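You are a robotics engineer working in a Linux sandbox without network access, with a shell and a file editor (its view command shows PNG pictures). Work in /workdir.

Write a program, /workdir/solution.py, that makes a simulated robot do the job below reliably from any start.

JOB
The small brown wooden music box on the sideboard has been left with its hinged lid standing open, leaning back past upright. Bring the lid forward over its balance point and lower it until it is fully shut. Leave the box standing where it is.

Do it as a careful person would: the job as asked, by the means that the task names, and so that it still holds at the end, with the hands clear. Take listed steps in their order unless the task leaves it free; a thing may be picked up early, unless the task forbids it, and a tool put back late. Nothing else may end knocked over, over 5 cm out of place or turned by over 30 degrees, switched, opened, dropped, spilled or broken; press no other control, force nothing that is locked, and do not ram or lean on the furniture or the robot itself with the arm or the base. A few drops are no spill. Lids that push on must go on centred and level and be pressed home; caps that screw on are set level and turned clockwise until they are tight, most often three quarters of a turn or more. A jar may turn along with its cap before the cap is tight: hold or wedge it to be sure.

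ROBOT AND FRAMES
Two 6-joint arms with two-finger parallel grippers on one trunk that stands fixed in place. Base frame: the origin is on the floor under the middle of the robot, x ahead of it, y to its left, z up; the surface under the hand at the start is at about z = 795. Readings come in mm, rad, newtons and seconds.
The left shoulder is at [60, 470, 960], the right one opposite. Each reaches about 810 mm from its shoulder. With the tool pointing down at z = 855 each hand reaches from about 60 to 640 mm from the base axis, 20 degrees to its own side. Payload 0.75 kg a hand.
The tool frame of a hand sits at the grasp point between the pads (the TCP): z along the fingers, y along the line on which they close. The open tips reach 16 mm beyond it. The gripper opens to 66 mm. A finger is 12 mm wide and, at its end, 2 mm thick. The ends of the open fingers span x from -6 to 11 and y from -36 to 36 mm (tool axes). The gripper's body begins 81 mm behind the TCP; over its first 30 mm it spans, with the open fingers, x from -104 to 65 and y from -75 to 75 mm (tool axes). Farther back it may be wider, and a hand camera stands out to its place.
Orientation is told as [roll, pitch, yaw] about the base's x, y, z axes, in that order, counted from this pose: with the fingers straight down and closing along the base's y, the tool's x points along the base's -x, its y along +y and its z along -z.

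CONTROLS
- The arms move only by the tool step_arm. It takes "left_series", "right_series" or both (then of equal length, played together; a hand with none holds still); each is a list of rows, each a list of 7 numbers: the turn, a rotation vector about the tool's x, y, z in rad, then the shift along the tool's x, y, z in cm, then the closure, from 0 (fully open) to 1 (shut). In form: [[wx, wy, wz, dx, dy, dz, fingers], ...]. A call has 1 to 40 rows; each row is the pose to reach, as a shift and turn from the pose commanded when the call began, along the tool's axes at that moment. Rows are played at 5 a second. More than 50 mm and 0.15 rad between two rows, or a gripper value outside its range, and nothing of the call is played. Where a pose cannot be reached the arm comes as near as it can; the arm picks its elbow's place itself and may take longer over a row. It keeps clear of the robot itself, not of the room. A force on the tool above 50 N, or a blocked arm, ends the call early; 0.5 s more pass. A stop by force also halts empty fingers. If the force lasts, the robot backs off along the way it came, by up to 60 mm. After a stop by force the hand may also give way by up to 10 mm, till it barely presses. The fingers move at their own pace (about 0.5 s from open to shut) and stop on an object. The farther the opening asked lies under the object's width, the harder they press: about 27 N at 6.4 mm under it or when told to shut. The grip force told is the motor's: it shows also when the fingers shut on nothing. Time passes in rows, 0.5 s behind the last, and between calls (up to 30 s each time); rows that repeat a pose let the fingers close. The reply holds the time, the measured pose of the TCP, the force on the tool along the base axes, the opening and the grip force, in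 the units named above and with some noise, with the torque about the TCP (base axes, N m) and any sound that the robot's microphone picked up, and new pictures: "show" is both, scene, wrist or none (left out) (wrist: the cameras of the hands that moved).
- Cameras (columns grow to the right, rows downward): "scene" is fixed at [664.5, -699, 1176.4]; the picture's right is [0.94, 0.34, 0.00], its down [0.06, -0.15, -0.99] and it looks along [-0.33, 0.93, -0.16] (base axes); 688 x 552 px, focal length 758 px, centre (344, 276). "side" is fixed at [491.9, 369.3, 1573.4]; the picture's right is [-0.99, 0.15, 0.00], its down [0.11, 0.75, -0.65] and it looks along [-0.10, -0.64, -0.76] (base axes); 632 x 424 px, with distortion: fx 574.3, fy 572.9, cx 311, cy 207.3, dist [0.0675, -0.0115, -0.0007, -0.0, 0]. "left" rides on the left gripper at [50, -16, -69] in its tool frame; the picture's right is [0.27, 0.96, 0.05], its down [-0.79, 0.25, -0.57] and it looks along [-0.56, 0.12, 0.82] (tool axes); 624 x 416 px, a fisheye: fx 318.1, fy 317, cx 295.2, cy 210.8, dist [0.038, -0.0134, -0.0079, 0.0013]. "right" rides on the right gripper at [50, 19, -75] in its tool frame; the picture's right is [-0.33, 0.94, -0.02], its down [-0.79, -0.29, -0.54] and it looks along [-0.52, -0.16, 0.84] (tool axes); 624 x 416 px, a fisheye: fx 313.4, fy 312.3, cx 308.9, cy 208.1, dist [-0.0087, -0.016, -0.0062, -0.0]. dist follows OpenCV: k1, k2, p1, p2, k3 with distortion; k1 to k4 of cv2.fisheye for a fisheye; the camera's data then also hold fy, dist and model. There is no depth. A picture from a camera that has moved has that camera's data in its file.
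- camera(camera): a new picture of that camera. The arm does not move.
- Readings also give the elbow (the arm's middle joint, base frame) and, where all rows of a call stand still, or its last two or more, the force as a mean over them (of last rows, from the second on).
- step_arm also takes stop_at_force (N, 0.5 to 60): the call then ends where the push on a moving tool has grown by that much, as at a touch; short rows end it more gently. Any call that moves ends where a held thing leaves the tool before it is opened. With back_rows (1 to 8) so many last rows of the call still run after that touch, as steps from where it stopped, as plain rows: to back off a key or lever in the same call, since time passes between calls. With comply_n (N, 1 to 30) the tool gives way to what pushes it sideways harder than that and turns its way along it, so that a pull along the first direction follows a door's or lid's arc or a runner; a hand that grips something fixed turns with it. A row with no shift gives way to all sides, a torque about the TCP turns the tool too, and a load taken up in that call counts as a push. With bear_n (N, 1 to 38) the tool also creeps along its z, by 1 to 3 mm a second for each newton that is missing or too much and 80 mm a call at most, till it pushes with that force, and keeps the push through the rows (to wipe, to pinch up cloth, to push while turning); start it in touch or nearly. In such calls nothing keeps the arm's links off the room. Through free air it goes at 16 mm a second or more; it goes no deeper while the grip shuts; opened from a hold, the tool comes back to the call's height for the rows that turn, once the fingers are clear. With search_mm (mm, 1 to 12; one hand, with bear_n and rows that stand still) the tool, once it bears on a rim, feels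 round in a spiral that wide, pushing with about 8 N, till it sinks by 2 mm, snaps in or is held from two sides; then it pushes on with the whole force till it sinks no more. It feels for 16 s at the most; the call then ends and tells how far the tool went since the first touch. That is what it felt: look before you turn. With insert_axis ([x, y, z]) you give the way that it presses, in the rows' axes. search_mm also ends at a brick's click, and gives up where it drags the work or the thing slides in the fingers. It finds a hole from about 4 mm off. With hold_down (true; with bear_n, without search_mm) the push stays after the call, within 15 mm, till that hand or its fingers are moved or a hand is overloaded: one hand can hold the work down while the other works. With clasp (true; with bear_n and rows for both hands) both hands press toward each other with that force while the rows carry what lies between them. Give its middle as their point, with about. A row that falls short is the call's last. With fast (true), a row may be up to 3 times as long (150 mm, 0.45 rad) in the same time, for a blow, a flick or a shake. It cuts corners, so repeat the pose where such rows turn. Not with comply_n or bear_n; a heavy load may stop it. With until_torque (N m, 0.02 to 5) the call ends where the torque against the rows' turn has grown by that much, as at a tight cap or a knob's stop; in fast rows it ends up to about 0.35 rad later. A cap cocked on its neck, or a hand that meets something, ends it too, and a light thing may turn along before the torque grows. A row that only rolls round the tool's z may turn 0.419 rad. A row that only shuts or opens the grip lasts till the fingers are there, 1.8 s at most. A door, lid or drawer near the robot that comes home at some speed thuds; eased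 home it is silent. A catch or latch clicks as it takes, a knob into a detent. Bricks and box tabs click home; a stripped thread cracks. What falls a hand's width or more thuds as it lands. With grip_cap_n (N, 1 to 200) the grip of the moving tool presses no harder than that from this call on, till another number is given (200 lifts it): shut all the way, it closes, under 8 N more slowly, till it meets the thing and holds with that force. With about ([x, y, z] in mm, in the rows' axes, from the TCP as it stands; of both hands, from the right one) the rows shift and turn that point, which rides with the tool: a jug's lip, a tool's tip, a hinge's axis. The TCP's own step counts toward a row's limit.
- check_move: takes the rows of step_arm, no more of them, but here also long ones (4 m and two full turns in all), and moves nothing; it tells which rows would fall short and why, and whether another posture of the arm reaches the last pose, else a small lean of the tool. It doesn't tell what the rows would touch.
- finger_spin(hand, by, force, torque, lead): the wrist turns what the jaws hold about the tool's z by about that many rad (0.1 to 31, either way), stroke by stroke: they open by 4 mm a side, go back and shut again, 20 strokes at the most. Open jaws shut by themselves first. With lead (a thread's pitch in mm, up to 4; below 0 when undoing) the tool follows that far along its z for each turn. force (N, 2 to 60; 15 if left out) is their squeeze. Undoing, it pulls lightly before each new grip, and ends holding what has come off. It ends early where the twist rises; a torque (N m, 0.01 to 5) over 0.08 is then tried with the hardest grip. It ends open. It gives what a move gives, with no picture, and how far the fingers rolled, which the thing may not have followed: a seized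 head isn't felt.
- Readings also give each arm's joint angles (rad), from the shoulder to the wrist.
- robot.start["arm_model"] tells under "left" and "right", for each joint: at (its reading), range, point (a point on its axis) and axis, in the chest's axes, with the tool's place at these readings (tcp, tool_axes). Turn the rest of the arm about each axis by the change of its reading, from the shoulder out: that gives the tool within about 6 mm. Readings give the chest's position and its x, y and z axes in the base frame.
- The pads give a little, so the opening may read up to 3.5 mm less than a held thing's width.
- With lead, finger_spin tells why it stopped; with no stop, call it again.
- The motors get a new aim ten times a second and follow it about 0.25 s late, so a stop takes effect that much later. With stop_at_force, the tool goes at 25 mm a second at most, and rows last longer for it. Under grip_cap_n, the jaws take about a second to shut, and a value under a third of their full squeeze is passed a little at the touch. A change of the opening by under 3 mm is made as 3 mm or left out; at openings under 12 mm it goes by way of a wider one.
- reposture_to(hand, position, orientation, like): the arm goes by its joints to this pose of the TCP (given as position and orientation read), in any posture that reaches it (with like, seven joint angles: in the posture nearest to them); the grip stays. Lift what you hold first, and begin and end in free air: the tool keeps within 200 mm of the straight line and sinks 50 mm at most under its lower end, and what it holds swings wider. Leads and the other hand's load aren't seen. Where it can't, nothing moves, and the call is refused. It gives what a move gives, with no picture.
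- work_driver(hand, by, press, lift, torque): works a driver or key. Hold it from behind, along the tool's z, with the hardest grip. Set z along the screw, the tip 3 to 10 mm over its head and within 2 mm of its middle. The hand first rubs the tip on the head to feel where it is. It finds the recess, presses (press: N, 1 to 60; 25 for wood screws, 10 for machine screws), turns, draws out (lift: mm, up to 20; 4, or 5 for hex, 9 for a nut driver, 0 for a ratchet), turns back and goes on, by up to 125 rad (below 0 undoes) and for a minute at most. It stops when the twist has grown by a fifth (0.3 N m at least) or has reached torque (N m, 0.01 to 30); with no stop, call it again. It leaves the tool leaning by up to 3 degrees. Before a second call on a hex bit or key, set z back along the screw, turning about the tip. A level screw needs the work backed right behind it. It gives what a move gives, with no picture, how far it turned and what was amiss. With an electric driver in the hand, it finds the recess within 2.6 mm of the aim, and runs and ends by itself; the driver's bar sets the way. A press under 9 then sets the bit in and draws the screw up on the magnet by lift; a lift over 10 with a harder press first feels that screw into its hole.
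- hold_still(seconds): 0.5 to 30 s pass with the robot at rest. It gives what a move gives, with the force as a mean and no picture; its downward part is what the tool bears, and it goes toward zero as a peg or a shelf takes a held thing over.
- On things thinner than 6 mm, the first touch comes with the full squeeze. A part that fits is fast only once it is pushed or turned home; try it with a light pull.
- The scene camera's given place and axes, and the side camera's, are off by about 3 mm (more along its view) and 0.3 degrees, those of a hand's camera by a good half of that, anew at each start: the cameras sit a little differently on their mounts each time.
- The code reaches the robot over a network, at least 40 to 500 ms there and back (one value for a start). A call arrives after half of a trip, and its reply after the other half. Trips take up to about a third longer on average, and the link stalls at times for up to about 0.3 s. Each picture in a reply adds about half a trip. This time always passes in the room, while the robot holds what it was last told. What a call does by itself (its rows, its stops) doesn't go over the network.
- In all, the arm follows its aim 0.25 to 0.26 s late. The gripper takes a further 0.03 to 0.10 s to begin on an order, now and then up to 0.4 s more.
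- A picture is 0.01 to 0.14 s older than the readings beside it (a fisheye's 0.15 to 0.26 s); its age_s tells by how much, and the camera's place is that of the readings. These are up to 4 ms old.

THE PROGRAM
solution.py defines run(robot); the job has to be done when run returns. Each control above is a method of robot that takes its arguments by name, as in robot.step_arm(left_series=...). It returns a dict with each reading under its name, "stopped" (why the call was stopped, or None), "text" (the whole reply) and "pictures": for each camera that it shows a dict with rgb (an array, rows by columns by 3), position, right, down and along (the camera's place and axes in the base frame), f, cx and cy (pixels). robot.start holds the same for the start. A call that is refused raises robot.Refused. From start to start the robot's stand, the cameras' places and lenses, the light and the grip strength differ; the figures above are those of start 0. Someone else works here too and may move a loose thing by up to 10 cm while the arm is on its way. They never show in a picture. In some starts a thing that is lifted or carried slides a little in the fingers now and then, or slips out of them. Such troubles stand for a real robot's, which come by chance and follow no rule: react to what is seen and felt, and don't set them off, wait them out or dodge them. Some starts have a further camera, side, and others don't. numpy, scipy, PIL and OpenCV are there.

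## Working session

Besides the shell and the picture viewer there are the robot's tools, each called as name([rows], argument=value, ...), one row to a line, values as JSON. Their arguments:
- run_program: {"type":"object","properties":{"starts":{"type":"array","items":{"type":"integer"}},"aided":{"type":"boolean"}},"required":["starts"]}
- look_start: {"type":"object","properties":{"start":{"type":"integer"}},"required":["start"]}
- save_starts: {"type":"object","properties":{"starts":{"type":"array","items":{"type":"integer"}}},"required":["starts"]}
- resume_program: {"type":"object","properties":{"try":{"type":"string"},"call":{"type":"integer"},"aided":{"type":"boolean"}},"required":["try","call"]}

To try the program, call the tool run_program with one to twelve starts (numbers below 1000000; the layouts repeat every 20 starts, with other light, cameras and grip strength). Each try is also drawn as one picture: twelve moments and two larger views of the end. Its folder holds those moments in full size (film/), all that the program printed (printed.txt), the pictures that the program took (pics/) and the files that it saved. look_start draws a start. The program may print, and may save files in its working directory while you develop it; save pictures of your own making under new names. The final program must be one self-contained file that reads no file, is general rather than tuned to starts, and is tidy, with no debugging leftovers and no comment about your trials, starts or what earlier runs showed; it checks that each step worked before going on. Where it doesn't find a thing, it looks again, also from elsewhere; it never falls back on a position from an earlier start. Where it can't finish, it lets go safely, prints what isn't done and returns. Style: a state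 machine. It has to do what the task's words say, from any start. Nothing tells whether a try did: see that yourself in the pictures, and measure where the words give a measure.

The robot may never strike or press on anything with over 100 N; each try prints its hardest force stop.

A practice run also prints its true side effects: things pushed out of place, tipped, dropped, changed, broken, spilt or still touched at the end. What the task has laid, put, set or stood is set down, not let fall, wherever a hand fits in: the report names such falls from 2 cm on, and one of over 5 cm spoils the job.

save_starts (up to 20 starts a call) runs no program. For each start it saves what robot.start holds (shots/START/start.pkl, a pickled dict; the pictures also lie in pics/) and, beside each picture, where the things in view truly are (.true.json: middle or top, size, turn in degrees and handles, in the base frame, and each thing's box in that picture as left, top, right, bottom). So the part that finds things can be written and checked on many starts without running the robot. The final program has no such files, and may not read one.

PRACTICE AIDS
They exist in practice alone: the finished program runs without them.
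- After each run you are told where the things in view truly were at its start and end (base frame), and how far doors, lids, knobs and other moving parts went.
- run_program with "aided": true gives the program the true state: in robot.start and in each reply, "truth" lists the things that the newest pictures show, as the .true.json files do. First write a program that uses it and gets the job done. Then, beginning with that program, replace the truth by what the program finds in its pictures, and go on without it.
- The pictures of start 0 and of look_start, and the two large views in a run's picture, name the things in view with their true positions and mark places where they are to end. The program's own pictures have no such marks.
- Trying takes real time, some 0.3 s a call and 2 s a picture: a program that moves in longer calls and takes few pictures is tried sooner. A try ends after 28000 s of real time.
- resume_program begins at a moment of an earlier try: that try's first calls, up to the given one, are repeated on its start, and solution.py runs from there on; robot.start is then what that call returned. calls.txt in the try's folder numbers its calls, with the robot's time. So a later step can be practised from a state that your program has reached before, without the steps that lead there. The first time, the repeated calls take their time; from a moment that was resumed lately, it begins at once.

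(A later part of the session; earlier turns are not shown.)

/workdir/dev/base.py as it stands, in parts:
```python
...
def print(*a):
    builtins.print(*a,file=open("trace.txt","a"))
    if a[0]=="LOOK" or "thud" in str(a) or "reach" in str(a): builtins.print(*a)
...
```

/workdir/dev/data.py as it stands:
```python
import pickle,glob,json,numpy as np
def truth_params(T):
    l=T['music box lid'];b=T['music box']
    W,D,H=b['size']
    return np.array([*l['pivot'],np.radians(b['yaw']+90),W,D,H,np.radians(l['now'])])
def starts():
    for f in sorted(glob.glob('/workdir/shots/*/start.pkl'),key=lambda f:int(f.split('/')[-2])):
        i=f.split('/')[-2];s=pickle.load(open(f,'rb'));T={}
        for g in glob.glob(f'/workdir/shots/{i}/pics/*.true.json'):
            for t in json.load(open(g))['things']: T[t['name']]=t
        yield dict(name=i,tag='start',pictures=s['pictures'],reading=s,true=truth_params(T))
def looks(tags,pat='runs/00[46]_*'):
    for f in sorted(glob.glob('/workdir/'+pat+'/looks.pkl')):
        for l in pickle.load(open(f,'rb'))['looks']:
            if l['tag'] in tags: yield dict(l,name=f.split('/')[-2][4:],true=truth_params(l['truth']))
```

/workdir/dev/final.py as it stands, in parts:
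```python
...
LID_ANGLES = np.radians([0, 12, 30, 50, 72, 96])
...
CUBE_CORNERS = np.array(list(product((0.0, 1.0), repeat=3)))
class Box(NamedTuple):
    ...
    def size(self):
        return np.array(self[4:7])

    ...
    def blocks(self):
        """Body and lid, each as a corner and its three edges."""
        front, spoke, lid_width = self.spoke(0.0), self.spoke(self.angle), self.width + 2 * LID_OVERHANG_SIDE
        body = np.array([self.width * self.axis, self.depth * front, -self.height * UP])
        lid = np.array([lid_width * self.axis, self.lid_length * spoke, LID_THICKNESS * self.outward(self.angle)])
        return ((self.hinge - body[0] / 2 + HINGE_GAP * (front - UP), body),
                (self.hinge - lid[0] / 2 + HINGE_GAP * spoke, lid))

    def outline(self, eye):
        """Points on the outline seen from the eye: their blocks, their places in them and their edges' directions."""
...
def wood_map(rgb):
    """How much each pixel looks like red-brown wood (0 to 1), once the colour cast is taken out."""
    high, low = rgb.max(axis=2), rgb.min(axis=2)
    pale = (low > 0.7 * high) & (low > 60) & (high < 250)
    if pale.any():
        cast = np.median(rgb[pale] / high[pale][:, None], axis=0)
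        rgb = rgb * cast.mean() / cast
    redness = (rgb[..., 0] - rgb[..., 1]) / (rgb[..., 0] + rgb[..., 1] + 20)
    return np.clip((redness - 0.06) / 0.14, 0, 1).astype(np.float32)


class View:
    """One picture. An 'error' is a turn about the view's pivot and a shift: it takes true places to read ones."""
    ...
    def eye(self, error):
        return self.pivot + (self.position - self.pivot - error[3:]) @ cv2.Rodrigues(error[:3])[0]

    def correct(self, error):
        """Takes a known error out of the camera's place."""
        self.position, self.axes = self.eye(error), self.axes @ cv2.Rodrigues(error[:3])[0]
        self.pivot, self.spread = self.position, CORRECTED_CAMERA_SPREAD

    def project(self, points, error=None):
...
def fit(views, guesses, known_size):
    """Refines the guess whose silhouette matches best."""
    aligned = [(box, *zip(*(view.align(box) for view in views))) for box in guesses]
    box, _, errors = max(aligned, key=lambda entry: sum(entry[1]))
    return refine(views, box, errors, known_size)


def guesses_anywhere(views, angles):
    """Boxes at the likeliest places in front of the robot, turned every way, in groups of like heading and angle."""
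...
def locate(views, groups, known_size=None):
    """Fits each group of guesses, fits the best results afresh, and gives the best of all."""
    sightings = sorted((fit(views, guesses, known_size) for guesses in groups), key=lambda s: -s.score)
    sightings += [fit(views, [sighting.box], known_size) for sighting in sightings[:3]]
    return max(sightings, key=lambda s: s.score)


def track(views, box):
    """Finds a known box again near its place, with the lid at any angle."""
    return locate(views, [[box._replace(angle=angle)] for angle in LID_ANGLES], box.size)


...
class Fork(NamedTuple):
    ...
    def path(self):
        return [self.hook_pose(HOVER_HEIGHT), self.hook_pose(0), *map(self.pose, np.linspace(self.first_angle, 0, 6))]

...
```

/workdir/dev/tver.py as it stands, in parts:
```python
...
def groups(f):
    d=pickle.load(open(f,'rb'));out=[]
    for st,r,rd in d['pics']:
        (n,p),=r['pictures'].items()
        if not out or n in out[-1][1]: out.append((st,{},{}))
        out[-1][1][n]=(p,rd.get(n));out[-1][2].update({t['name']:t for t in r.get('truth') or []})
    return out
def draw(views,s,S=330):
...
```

```bash
cd /workdir && grep -B1 "TRACK\|^box" runs/011_start238/trace.txt | cut -c1-220; for d in runs/011_*; do echo $d; grep TRACK $d/trace.txt | tail -3; done; cat > dev/t1.py <<'EOF'
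import sys;sys.path.insert(0,'dev')
from tver import *
ims=[]
for st,P,T in groups(sys.argv[1])[:8]:
    views=[View(n,*p) for n,p in P.items()]
    if st=='survey': s0=s=locate(views,guesses_anywhere(views,LID_ANGLES[-1:] if not ims else LID_ANGLES))
    else:
        for v in views: v.correct(s0.errors[v.name])
        s=track(views,s0.box)
    d=np.array(s.box)-truth_params(T);d[[3,7]]=(np.degrees(d[[3,7]])+180)%360-180
    print(st,T['music box lid']['now'],d,' '.join('%s %.2f'%(k[:2],a) for k,a in s.agreement.items()))
    if st!='hover':
        im=draw(views,s,260);ims.append(np.pad(im,((0,0),(0,max(0,1560-im.shape[1])),(0,0)))[:,:1560])
cv2.imwrite('/tmp/ver.png',np.vstack(ims)[...,::-1])
EOF
python3 dev/t1.py runs/011_start238/pics.pkl
```

```text
survey r t 7.0 p [ 340.   -82.4 1156. ] err [  0.1   1.1 -11.9] F [1.1, 3.3, -3.2] lid 92.2 [476.0, 123.0, 840.0] -36.0 []
box [509.04 159.9  883.35   0.96 133.24  90.73  80.03   1.55] {'scene': np.float64(0.4369164782643273), 'right': np.float64(0.8169099915648889), 'left': np.float64(0.6784034998669484)}
--
hover l t 13.4 p [ 477.4  187.7 1028.8] err [ 0.5  1.4 -1.3] F [-18.2, 13.9, -8.3] lid 92.2 [476.0, 123.0, 840.0] -36.0 []
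TRACK [-0.4 -0.5  0.6] [-0.1 89.2] {'scene': 0.44, 'right': 0.82}
--
hook l t 26.4 p [476.9 187.3 964.6] err [-1.3 -1.2  5. ] F [4.1, -3.5, 6.9] lid 92.2 [476.0, 123.0, 840.0] -36.0 []
TRACK [-0.3 -0.6  0.4] [-0.1 89.2] {'scene': 0.44, 'right': 0.73}
--
tip l t 44.0 p [440.8 135.  962.2] err [2.8 4.5 3.9] F [-1.2, 5.6, 3.9] lid 63.9 [476.0, 123.0, 840.0] -36.0 []
TRACK [  0.1  -0.6 -10.7] [-1.3  0.4] {'scene': 0.59, 'right': 0.57}
--
survey r t 55.1 p [ 338.5  -83.3 1163. ] err [  2.6   1.5 -12.7] F [0.3, -0.7, -9.3] lid 63.6 [476.0, 123.0, 840.0] -36.0 []
box [534.98 150.15 856.04   0.94 138.67  90.55  78.69  -0.01] {'scene': np.float64(0.5765890134656955), 'right': np.float64(0.7643338901902348), 'left': np.float64(0.6838518079046889)}
--
hover l t 68.3 p [448.8 108.  994.4] err [-1.2  1.8 -0.2] F [-17.4, 18.7, -7.8] lid 63.4 [476.0, 123.0, 840.0] -36.0 []
TRACK [-0.9  0.5  0.4] [ 0.3 -0.2] {'scene': 0.58, 'right': 0.78}
--
hook l t 81.1 p [449.9 103.7 930.5] err [ 1.2 -3.  10.8] F [3.8, -4.8, 10.5] lid 27.4 [476.0, 123.0, 840.0] -36.0 []
TRACK [-2.8 -0.8 11.4] [ 0.5 28.3] {'scene': 0.53, 'right': 0.63}
--
survey r t 92.0 p [ 357.5  -78.6 1149.7] err [-5.3 -1.8  3.1] F [-14.4, -16.0, -13.9] lid 27.1 [476.0, 123.0, 840.0] -36.0 []
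box [499.43 169.24 884.76   1.02 134.47  93.14  79.48   0.45] {'scene': np.float64(0.4888097551180982), 'right': np.float64(0.8975525429807186), 'left': np.float64(0.9382124244805442)}
--
hover l t 104.6 p [ 420.6  126.1 1030.8] err [-0.4  4.4  1.7] F [-14.9, 16.8, -9.1] lid 27.1 [476.0, 123.0, 840.0] -36.0 []
TRACK [-0.5 -0.1  0.2] [ 0.2 25.6] {'scene': 0.5, 'right': 0.91}
--
hook l t 117.3 p [419.9 121.8 966. ] err [-0.5 -0.8  7.8] F [4.0, -2.7, 7.7] lid 27.1 [476.0, 123.0, 840.0] -36.0 []
TRACK [-0.5 -0.  -0. ] [ 0.2 25.5] {'scene': 0.5, 'right': 0.83}
--
lower l t 129.8 p [411.8 106.3 929.4] err [ 2.7 -1.4  8.4] F [4.0, -3.4, 8.5] lid 18.8 [476.0, 123.0, 840.0] -36.0 []
TRACK [-0.2 -0.6  0.3] [-0.3 17.1] {'scene': 0.47, 'right': 0.78}
--
verify l t 175.0 p [ 301.4  283.2 1167.3] err [ 3.1 -2.8 -2.9] F [9.0, -7.8, 6.5] lid -0.0 [476.0, 123.0, 840.0] -36.0 []
TRACK [-1.   1.1  0.5] [0.9 1.1] {'scene': 0.36, 'right': 0.47}
runs/011_start202
TRACK [ 0.  -1.  -0.6] [-0.2 63.6] {'scene': 0.67, 'left': 0.72}
TRACK [-0.2  0.3  1.4] [-0.1 19.8] {'scene': 0.71, 'left': 0.62}
TRACK [0.  0.7 1.3] [-0.1 -0.3] {'scene': 0.68, 'left': 0.98}
runs/011_start204
TRACK [1.  0.5 1.5] [ 0.5 55.9] {'scene': 0.51, 'left': 0.82}
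TRACK [ 0.3 -0.5  1.6] [ 0.3 16.6] {'scene': 0.46, 'left': 0.83}
TRACK [-1.5 -5.6 -2.8] [0.1 0.3] {'scene': 0.44, 'left': 0.48}
runs/011_start216
TRACK [-0.7 -0.1 -0.1] [ 0.3 54. ] {'scene': 0.5, 'right': 0.71}
TRACK [-0.3 -1.4  2. ] [ 0.1 14.8] {'scene': 0.44, 'right': 0.76}
TRACK [-0.6 -0.8  0.9] [0.2 0.4] {'scene': 0.48, 'right': 0.63}
runs/011_start217
TRACK [-0.4  1.3  4.9] [ 0.1 49. ] {'scene': 0.33, 'left': 0.72}
TRACK [-0.9  1.6  6.9] [0.4 4.1] {'scene': 0.5, 'left': 0.41}
TRACK [-1.2  0.6  7.4] [ 0.3 -0.1] {'scene': 0.53, 'left': 0.39}
runs/011_start218
TRACK [-2.6 -3.7  1.2] [-0.2 61.7] {'scene': 0.39, 'right': 0.63}
TRACK [-0.2 -2.4  4.1] [-0.5 20.8] {'scene': 0.35, 'right': 0.75}
TRACK [-0.1 -2.2 -0. ] [-0.9  0.8] {'scene': 0.52, 'right': 0.44}
runs/011_start219
TRACK [ 0.9 -1.9 -0.8] [-0.2 58.8] {'scene': 0.69, 'left': 0.8}
TRACK [ 0.3 -0.3  1.3] [-0.8 15.7] {'scene': 0.8, 'left': 0.69}
TRACK [-0.1  0.   1.5] [-0.9 -0.1] {'scene': 0.8, 'left': 0.88}
runs/011_start222
TRACK [ 0.1 -0.9  1. ] [ 0.2 62.6] {'scene': 0.48, 'left': 0.67}
TRACK [0.3 0.2 2.5] [ 0.2 20.9] {'scene': 0.48, 'left': 0.72}
TRACK [-0.2  0.4  0.2] [0.1 0.1] {'scene': 0.47, 'left': 0.51}
runs/011_start224
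TRACK [0.5 0.1 0.1] [ 0.  54.4] {'scene': 0.71, 'left': 0.8}
TRACK [-0.9  1.6  5.2] [-0.3 13.1] {'scene': 0.76, 'left': 0.8}
TRACK [-0.8  0.6  2.3] [-0.3  1.2] {'scene': 0.61, 'left': 0.57}
runs/011_start227
TRACK [0.2 0.8 0.5] [ 0.5 56.7] {'scene': 0.4, 'left': 0.86}
TRACK [-0.4  1.3  1.6] [-0.2 23.1] {'scene': 0.52, 'left': 0.94}
TRACK [-0.2  1.1  1.1] [ 0.1 -0.5] {'scene': 0.43, 'left': 0.94}
runs/011_start231
TRACK [-1.1 -1.1  2.9] [ 0.3 49.8] {'scene': 0.79, 'right': 0.85}
TRACK [-0.9 -0.9  2.8] [ 0.4 10.5] {'scene': 0.88, 'right': 0.8}
TRACK [-1.  -0.9  2.4] [0.4 0.3] {'scene': 0.88, 'right': 0.98}
runs/011_start236
TRACK [-0.4 -0.7  2. ] [-0.2 55.1] {'scene': 0.59, 'right': 0.76}
TRACK [-0.7 -1.4  1.8] [-0.  13.4] {'scene': 0.38, 'right': 0.76}
TRACK [-0.6 -1.7  1.5] [-0.3  0.2] {'scene': 0.52, 'right': 0.99}
runs/011_start238
TRACK [-0.5 -0.  -0. ] [ 0.2 25.5] {'scene': 0.5, 'right': 0.83}
TRACK [-0.2 -0.6  0.3] [-0.3 17.1] {'scene': 0.47, 'right': 0.78}
TRACK [-1.   1.1  0.5] [0.9 1.1] {'scene': 0.36, 'right': 0.47}
survey 92.2 [ 4.  -3.1  2.3  1.2 -4.8 -5.3  0.  -3.4] sc 0.44 ri 0.82 le 0.68
hover 92.2 [ 3.7 -3.6  2.9  1.1 -4.8 -5.5  0.  -3. ] sc 0.44 ri 0.82
hook 92.2 [ 3.7 -3.7  2.8  1.1 -4.9 -5.5 -0.  -3. ] sc 0.44 ri 0.73
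tip 63.9 [  4.1  -3.7  -8.4  -0.1  -7.2  -8.8  -2.8 -63.5] sc 0.59 ri 0.57
survey 63.6 [ 30.  -12.9 -25.    0.    0.7  -5.4  -1.3 -64. ] sc 0.58 ri 0.76 le 0.68
hover 63.4 [ 29.1 -12.3 -24.6   0.3   1.8  -5.2  -1.2 -63.6] sc 0.58 ri 0.78
hook 27.2 [ 27.1 -13.7 -13.6   0.5   2.6  -3.6   0.5   1.1] sc 0.53 ri 0.63
survey 27.1 [-5.6  6.2  3.8  4.3 -3.5 -2.9 -0.5 -1.5] sc 0.49 ri 0.90 le 0.94
```

View /tmp/ver.png

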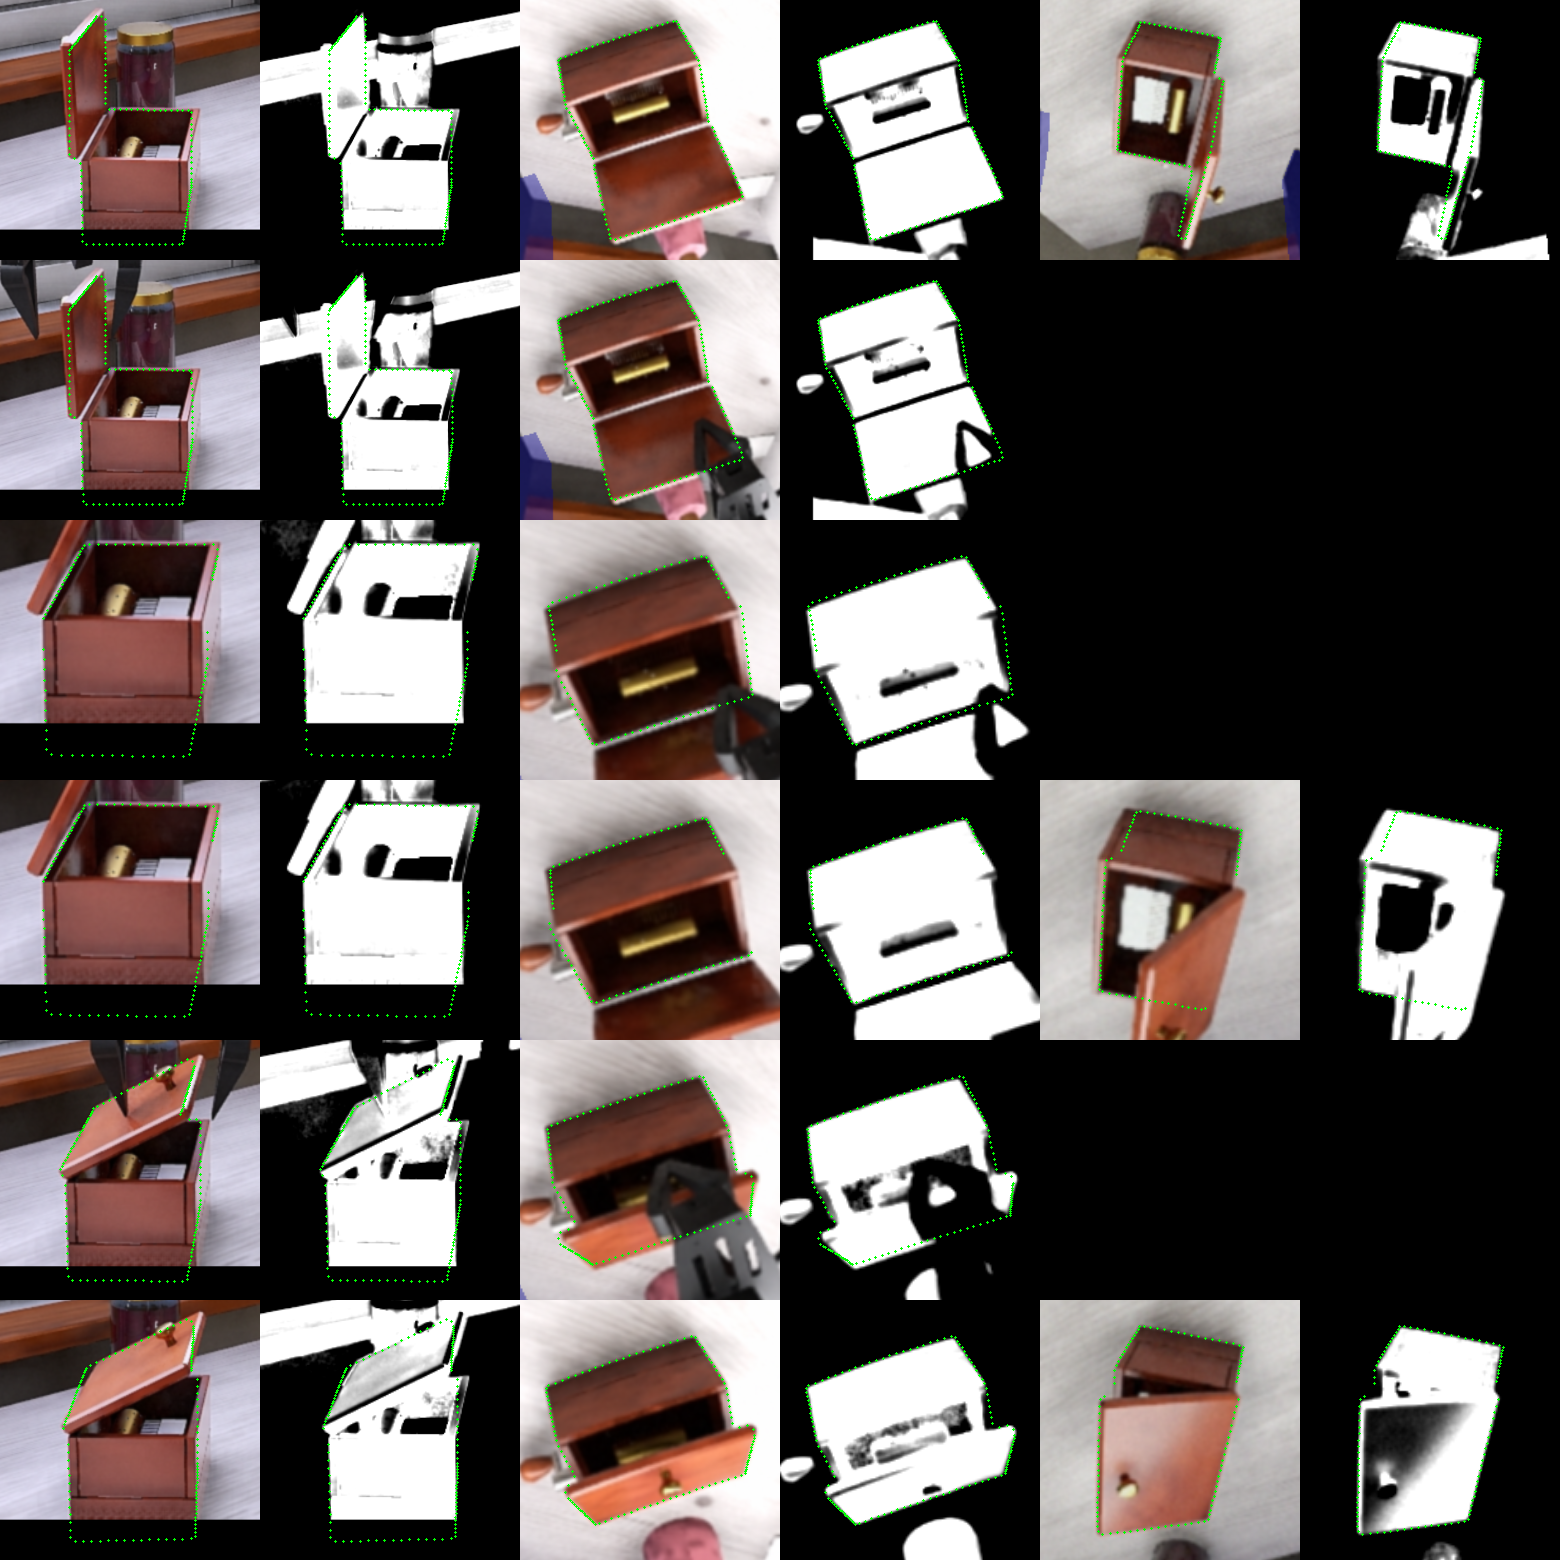

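```bash
cd /workdir && nproc && cat > dev/tscore.py <<'EOF'
import sys;sys.path.insert(0,'dev')
from tver import *
from multiprocessing import Pool
def feats(views,s):
    sh=sum(s.agreement.values());strain=sh-s.score;ln=0;ar=0
    for v in views:
        e=s.errors[v.name]
        ln+=s.agreement[v.name]*len(s.box.outline(v.eye(e))[0])*6/(2*s.box.size.sum())
        m=np.zeros(v.wood.shape,np.float32)
        for c,ed in s.box.blocks(): cv2.fillConvexPoly(m,cv2.convexHull(v.project(c+CUBE_CORNERS@ed,e).round().astype(np.int32)),1)
        px=s.box.width*v.focal[0]/np.linalg.norm(s.box.middle-v.position)
        ar+=(m*(2*v.wood-1)).sum()/px**2
    return np.array([sh-strain,ln-strain,ar-strain,ln+ar-strain,ln+.5*ar-strain,sh+ar-strain])
def one(a):
    f,drop=a;cv2.setNumThreads(1);out=[];s0=None
    for st,P,T in groups(f):
        views=[View(n,*p) for n,p in P.items() if n not in drop];tr=truth_params(T)
        if st=='survey':
            S=[fit(views,g,None) for g in guesses_anywhere(views,LID_ANGLES)]
        elif st=='hover' or len(P)>len(groups0)-1: continue
        else:
            for v in views: v.correct(s0.errors[v.name])
            S=[fit(views,[s0.box._replace(angle=a)],s0.box.size) for a in LID_ANGLES]
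        if st=='survey': groups0=P
        F=np.array([feats(views,s) for s in S])
        good=np.array([abs(s.box.angle-tr[7])<.12 and np.linalg.norm(s.box.hinge-tr[:3])<25 and abs((s.box.heading-tr[3]+np.pi)%(2*np.pi)-np.pi)<.15 for s in S])
        if st=='survey' and good.any(): s0=S[np.argmax(np.where(good,F[:,3],-9))]
        m=(F[good].max(0) if good.any() else -9+0*F[0])-(F[~good].max(0) if (~good).any() else -9)
        out.append((f[5:17],drop,st,round(np.degrees(tr[7])),m))
    return out
if __name__=='__main__':
    np.set_printoptions(precision=2)
    jobs=[(f,()) for f in sorted(glob.glob('runs/0*/pics.pkl'))]+[(f,('side',)) for f in sorted(glob.glob('runs/007*/pics.pkl'))]
    R=sum(Pool(4).map(one,jobs,1),[])
    for r in R:
        if r[-1].min()<.12: print(*r)
    M=np.array([r[-1] for r in R]);print(len(M),(M<0).sum(0),(M<.1).sum(0),(M<.2).sum(0))
EOF
time OMP_NUM_THREADS=1 OPENBLAS_NUM_THREADS=1 python3 dev/tscore.py
```

```text
2
007_start200 () survey 100 [1.38 2.13 0.05 2.53 2.64 2.17]
007_start203 () survey 93 [ 0.79  1.99 -1.2   0.58  1.36 -0.71]
007_start207 () survey 100 [ 0.83  2.06 -0.1   2.02  2.23  0.83]
007_start210 () survey 100 [ 0.06  1.09 -0.45  1.24  1.59  0.17]
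007_start210 () hook 100 [0.12 0.89 0.79 1.66 1.27 0.89]
007_start213 () survey 100 [ 1.29  1.81 -0.18  2.03  1.94  1.48]
010_start202 () survey 100 [ 0.17  0.83 -0.44  0.87  0.89 -0.03]
010_start202 () lower 20 [0.21 0.21 0.1  0.31 0.26 0.31]
010_start204 () survey 93 [ 0.87  1.07 -0.05  1.27  1.17  1.06]
010_start204 () survey 0 [ 0.09 -0.17 -0.76 -0.45 -0.14 -0.29]
010_start204 () survey 0 [ 0.4   0.07 -1.51 -1.49 -0.62 -1.16]
010_start204 () survey 0 [-0.05 -0.31 -0.93 -0.57 -0.15 -0.41]
010_start204 () survey 0 [ 0.31 -0.07 -1.33 -1.19 -0.45 -1.05]
010_start205 () survey 100 [0.47 1.36 0.02 1.4  1.49 0.27]
010_start206 () survey 100 [ 0.68  1.05 -0.96  0.04  0.74 -0.29]
010_start206 () survey 100 [ 0.77  1.44 -0.04  1.87  1.84  1.1 ]
010_start208 () survey 100 [0.4  0.48 0.01 0.43 0.45 0.35]
010_start208 () survey 100 [0.1  1.2  0.2  1.4  1.3  1.12]
010_start208 () tip 63 [0.01 0.49 0.29 0.77 0.63 0.34]
010_start209 () survey 93 [ 0.8   1.32 -0.11  1.89  1.86  1.05]
010_start211 () survey 92 [ 1.    1.31 -0.04  1.5   1.4   1.16]
010_start211 () lower 12 [ 0.08 -0.17  0.15 -0.01 -0.09  0.24]
010_start212 () survey 93 [ 0.04  0.95 -0.3   1.64  1.53  0.82]
010_start214 () survey 100 [0.55 0.64 0.12 0.75 0.71 0.65]
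010_start214 () tip 58 [0.47 0.84 0.08 0.94 0.91 0.54]
010_start216 () survey 100 [ 0.72  1.36 -0.09  1.45  1.41  1.18]
010_start216 () tip 54 [0.18 0.6  0.11 0.63 0.62 0.21]
010_start218 () survey 92 [ 0.14  0.83 -1.07  0.56  1.12  0.08]
010_start218 () tip 60 [0.11 0.58 0.14 0.77 0.67 0.27]
011_start202 () survey 100 [ 0.2   1.23 -0.35  0.86  1.15 -0.04]
011_start202 () lower 20 [0.25 0.27 0.11 0.38 0.32 0.36]
011_start204 () survey 93 [ 0.8   1.08 -0.07  1.29  1.18  1.04]
011_start217 () survey 93 [ 0.64  0.91 -0.64  0.88  1.04  0.19]
011_start217 () tip 49 [ 0.3   0.48 -0.05  0.39  0.43  0.21]
011_start218 () survey 92 [ 0.1   0.8  -1.01  0.59  1.11  0.08]
011_start218 () lower 21 [0.31 0.25 0.1  0.35 0.3  0.42]
011_start219 () lower 16 [0.37 0.26 0.11 0.37 0.31 0.48]
011_start222 () survey 100 [-10.37 -10.78 -10.86 -12.69 -11.74 -12.28]
011_start222 () survey 100 [0.38 0.43 0.07 0.26 0.35 0.21]
011_start224 () survey 93 [0.82 1.44 0.   1.53 1.52 1.1 ]
011_start224 () lower 13 [0.14 0.   0.01 0.04 0.02 0.13]
011_start224 () verify 0 [0.34 0.1  0.12 0.26 0.2  0.45]
011_start227 () tip 57 [ 0.04  0.62 -0.    0.59  0.6   0.02]
011_start231 () survey 92 [-0.02  1.2  -0.43  0.87  1.26 -0.41]
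011_start236 () survey 100 [ 0.19  1.1  -0.1   1.25  1.17  0.83]
011_start236 () hook 100 [0.11 0.25 0.08 0.31 0.28 0.26]
011_start236 () verify 0 [0.65 0.04 0.74 0.82 0.43 1.39]
011_start238 () survey 92 [ 0.01  0.75 -1.73 -0.32  0.57 -0.86]
011_start238 () hook 92 [0.03 0.45 0.34 0.79 0.64 0.68]
011_start238 () tip 64 [-0.17  0.21  0.18  0.42  0.34  0.1 ]
011_start238 () survey 64 [-0.11  0.28 -1.07 -0.23  0.3  -0.55]
011_start238 () hook 27 [0.42 0.37 0.09 0.44 0.41 0.49]
011_start238 () survey 27 [ 0.35  0.72 -2.78 -1.36 -0.   -1.5 ]
011_start238 () hook 27 [0.29 0.39 0.06 0.44 0.41 0.34]
011_start238 () lower 19 [0.2  0.14 0.05 0.17 0.16 0.23]
011_start238 () verify 0 [ 0.07 -0.21 -0.05 -0.28 -0.25  0.  ]
007_start200 ('side',) survey 100 [ 1.15  1.75 -0.08  1.55  1.71  1.26]
007_start203 ('side',) survey 93 [ 0.38  1.64 -0.44  1.06  1.48 -0.16]
007_start207 ('side',) survey 100 [ 0.72  1.52 -0.05  1.85  1.73  1.37]
007_start207 ('side',) tip 58 [0.36 0.9  0.06 0.92 0.91 0.39]
007_start210 ('side',) survey 100 [ 0.14  0.93 -0.21  1.29  1.35  0.56]
007_start213 ('side',) survey 100 [ 1.08  1.57 -0.59  1.45  1.78  1.04]
007_start215 ('side',) tip 49 [ 0.48  0.47 -0.01  0.81  0.69  0.55]
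169 [ 5  6 36 10  8 14] [15 10 49 12  9 19] [31 16 72 13 10 22]
real	4m3.547s
user	8m1.859s
sys	0m0.938s
```

```bash
cd /workdir && cp dev/final.py dev/final_v1.py && python3 - <<'EOF'
s=open('/workdir/dev/final.py').read()
s=s.replace('''    """How much each pixel looks like red-brown wood (0 to 1), once the colour cast is taken out."""''','''    """How much each pixel looks like red-brown wood (0 to 1), free of colour cast. Glaring varnish counts half."""''')
s=s.replace("np.clip((redness - 0.06) / 0.14, 0, 1).astype(np.float32)","np.interp(redness, [0.015, 0.06, 0.2], [0, 0.5, 1]).astype(np.float32)")
open('/workdir/dev/final.py','w').write(s)
t=open('/workdir/dev/tscore.py').read()
a=t.index("        m=np.zeros");b=t.index("def one")
t=t[:a]+"    return np.array([sh-strain,(sh+ln)/2-strain,.25*sh+.75*ln-strain,ln-strain])\n"+t[b:]
t=t.replace("r[-1].min()<.12","r[-1][1:].min()<.3").replace("np.degrees(tr[7])),m))","np.degrees(tr[7])),np.array(S[np.argmax(F[:,3])].box)-tr,m))")
t+="    E=np.array([r[-2] for r in R if r[2]=='survey' and r[3]>85 and r[-1][3]>0]);print(E.mean(0),E.std(0),abs(E).max(0))\n"
open('/workdir/dev/tscore.py','w').write(t)
EOF
time OMP_NUM_THREADS=1 OPENBLAS_NUM_THREADS=1 python3 dev/tscore.py
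```

```text
007_start210 () lower 15 [-2.15  0.28  5.73 -0.01 -1.56 -1.31 -2.86 -0.  ] [0.49 0.39 0.34 0.29]
010_start204 () lower 15 [ 1.3  -4.18 -8.64 -0.    1.08  1.84 -2.6   0.  ] [0.41 0.33 0.29 0.26]
010_start204 () survey 0 [ 1.29  2.71  1.1  -0.01 -0.97 -1.01  0.13 -0.  ] [0.24 0.15 0.1  0.04]
010_start204 () survey 0 [ 0.99  2.68  1.   -0.01 -0.99 -1.02  0.08 -0.  ] [0.25 0.17 0.12 0.04]
010_start204 () hook 0 [ 1.11  2.7   0.95 -0.   -0.86 -0.98  0.24 -0.  ] [0.58 0.43 0.36 0.29]
010_start204 () survey 0 [ 0.92  0.99 -0.13 -0.01 -0.63 -1.   -0.05  0.  ] [0.18 0.13 0.09 0.01]
010_start204 () survey 0 [-78.86  29.5   -6.28   3.14   2.09  -4.81  -1.    -0.  ] [ 0.21  0.1   0.04 -0.02]
010_start204 () hook 0 [ 1.16  1.26 -0.24 -0.01 -0.52 -0.81  0.6  -0.  ] [0.54 0.4  0.32 0.25]
010_start205 () lower 20 [-3.52  0.24 -1.47  0.01 -2.44 -1.37 -1.31  0.  ] [0.47 0.38 0.34 0.29]
010_start208 () survey 100 [  3.68 -15.19  13.1    0.02 -10.58  -1.93  -6.97  -0.01] [0.04 0.07 0.08 0.1 ]
010_start209 () lower 17 [ 1.26  6.77  8.91 -0.   -3.41 -1.27 -0.88  0.  ] [0.39 0.34 0.31 0.29]
010_start211 () survey 92 [  3.42  -3.96 -10.58  -0.     1.63   1.84  -1.97  -0.02] [0.13 0.17 0.18 0.2 ]
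010_start211 () lower 12 [  3.37  -4.36 -11.18  -0.01   1.78   1.59  -1.83   0.58] [ 0.13 -0.01 -0.08 -0.15]
010_start216 () lower 14 [-2.09 -3.15 -4.66 -0.   -1.1   0.22 -1.45  0.01] [0.44 0.37 0.33 0.3 ]
011_start204 () lower 16 [ 1.18 -3.97 -8.66 -0.    1.01  1.78 -2.51  0.  ] [0.42 0.36 0.32 0.29]
011_start204 () verify 0 [ 0.65 -4.17 -9.87 -0.01  1.23  1.08 -2.89  0.  ] [0.23 0.19 0.17 0.15]
011_start217 () verify 0 [ 5.12 -2.63  2.4   0.02 -1.67 -0.06 -4.23  0.01] [0.44 0.32 0.26 0.2 ]
011_start218 () lower 21 [  8.12 -11.92   9.29  -0.    -4.39  -2.53  -4.61  -0.01] [0.4  0.34 0.31 0.29]
011_start218 () verify 0 [  8.02 -11.79   8.96  -0.    -2.84  -2.52  -4.51  -0.01] [0.52 0.34 0.25 0.16]
011_start219 () lower 16 [ 0.53 -0.82 -2.18 -0.02 -2.19  0.35 -0.61 -0.  ] [0.47 0.37 0.32 0.28]
011_start222 () survey 100 [11.82 10.95 16.23  0.   -5.65 -2.63 -2.84  0.  ] [0.21 0.26 0.28 0.3 ]
011_start224 () lower 13 [ 0.46 -0.41 -7.63 -0.   -0.29  1.04 -0.73  0.  ] [0.25 0.15 0.09 0.04]
011_start236 () verify 0 [ 0.2  -1.29 -7.98 -0.    0.81  1.07  0.11  0.  ] [0.41 0.3  0.24 0.19]
011_start238 () hook 92 [ 9.08 -6.42 -0.6  -0.01 -3.21 -4.93 -0.96 -0.02] [0.   0.23 0.34 0.45]
011_start238 () tip 64 [ 9.24 -2.81  1.54  0.03 -3.26 -2.3   0.18 -0.06] [-0.29 -0.1  -0.    0.03]
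011_start238 () survey 64 [-1.85  3.93  8.15  0.06 -6.15 -3.03 -1.85 -0.06] [-0.13  0.26  0.44  0.47]
011_start238 () lower 19 [-2.33  0.83  5.68  0.05 -4.12 -3.77 -1.27 -0.02] [0.1  0.13 0.15 0.17]
011_start238 () verify 0 [-2.11  0.29  5.53  0.04 -3.96 -3.87 -1.46  0.03] [0.32 0.18 0.11 0.04]
007_start207 ('side',) lower 19 [-0.99 -2.02  6.95 -0.   -2.81 -1.88 -1.58 -0.02] [0.5  0.38 0.32 0.26]
007_start210 ('side',) lower 15 [-4.47 -2.27  8.51 -0.01 -2.77 -2.06 -3.7  -0.01] [0.36 0.29 0.25 0.21]
169 [3 2 2 2] [12  4  6  9] [30 12 12 14]
[ 1.7  -1.44  0.64  0.   -2.31 -0.65 -2.31 -0.  ] [4.09 4.62 6.93 0.01 2.04 1.33 1.83 0.01] [11.82 15.19 16.23  0.02 10.58  4.6   6.97  0.03]
real	4m7.511s
user	8m9.388s
sys	0m1.011s
```

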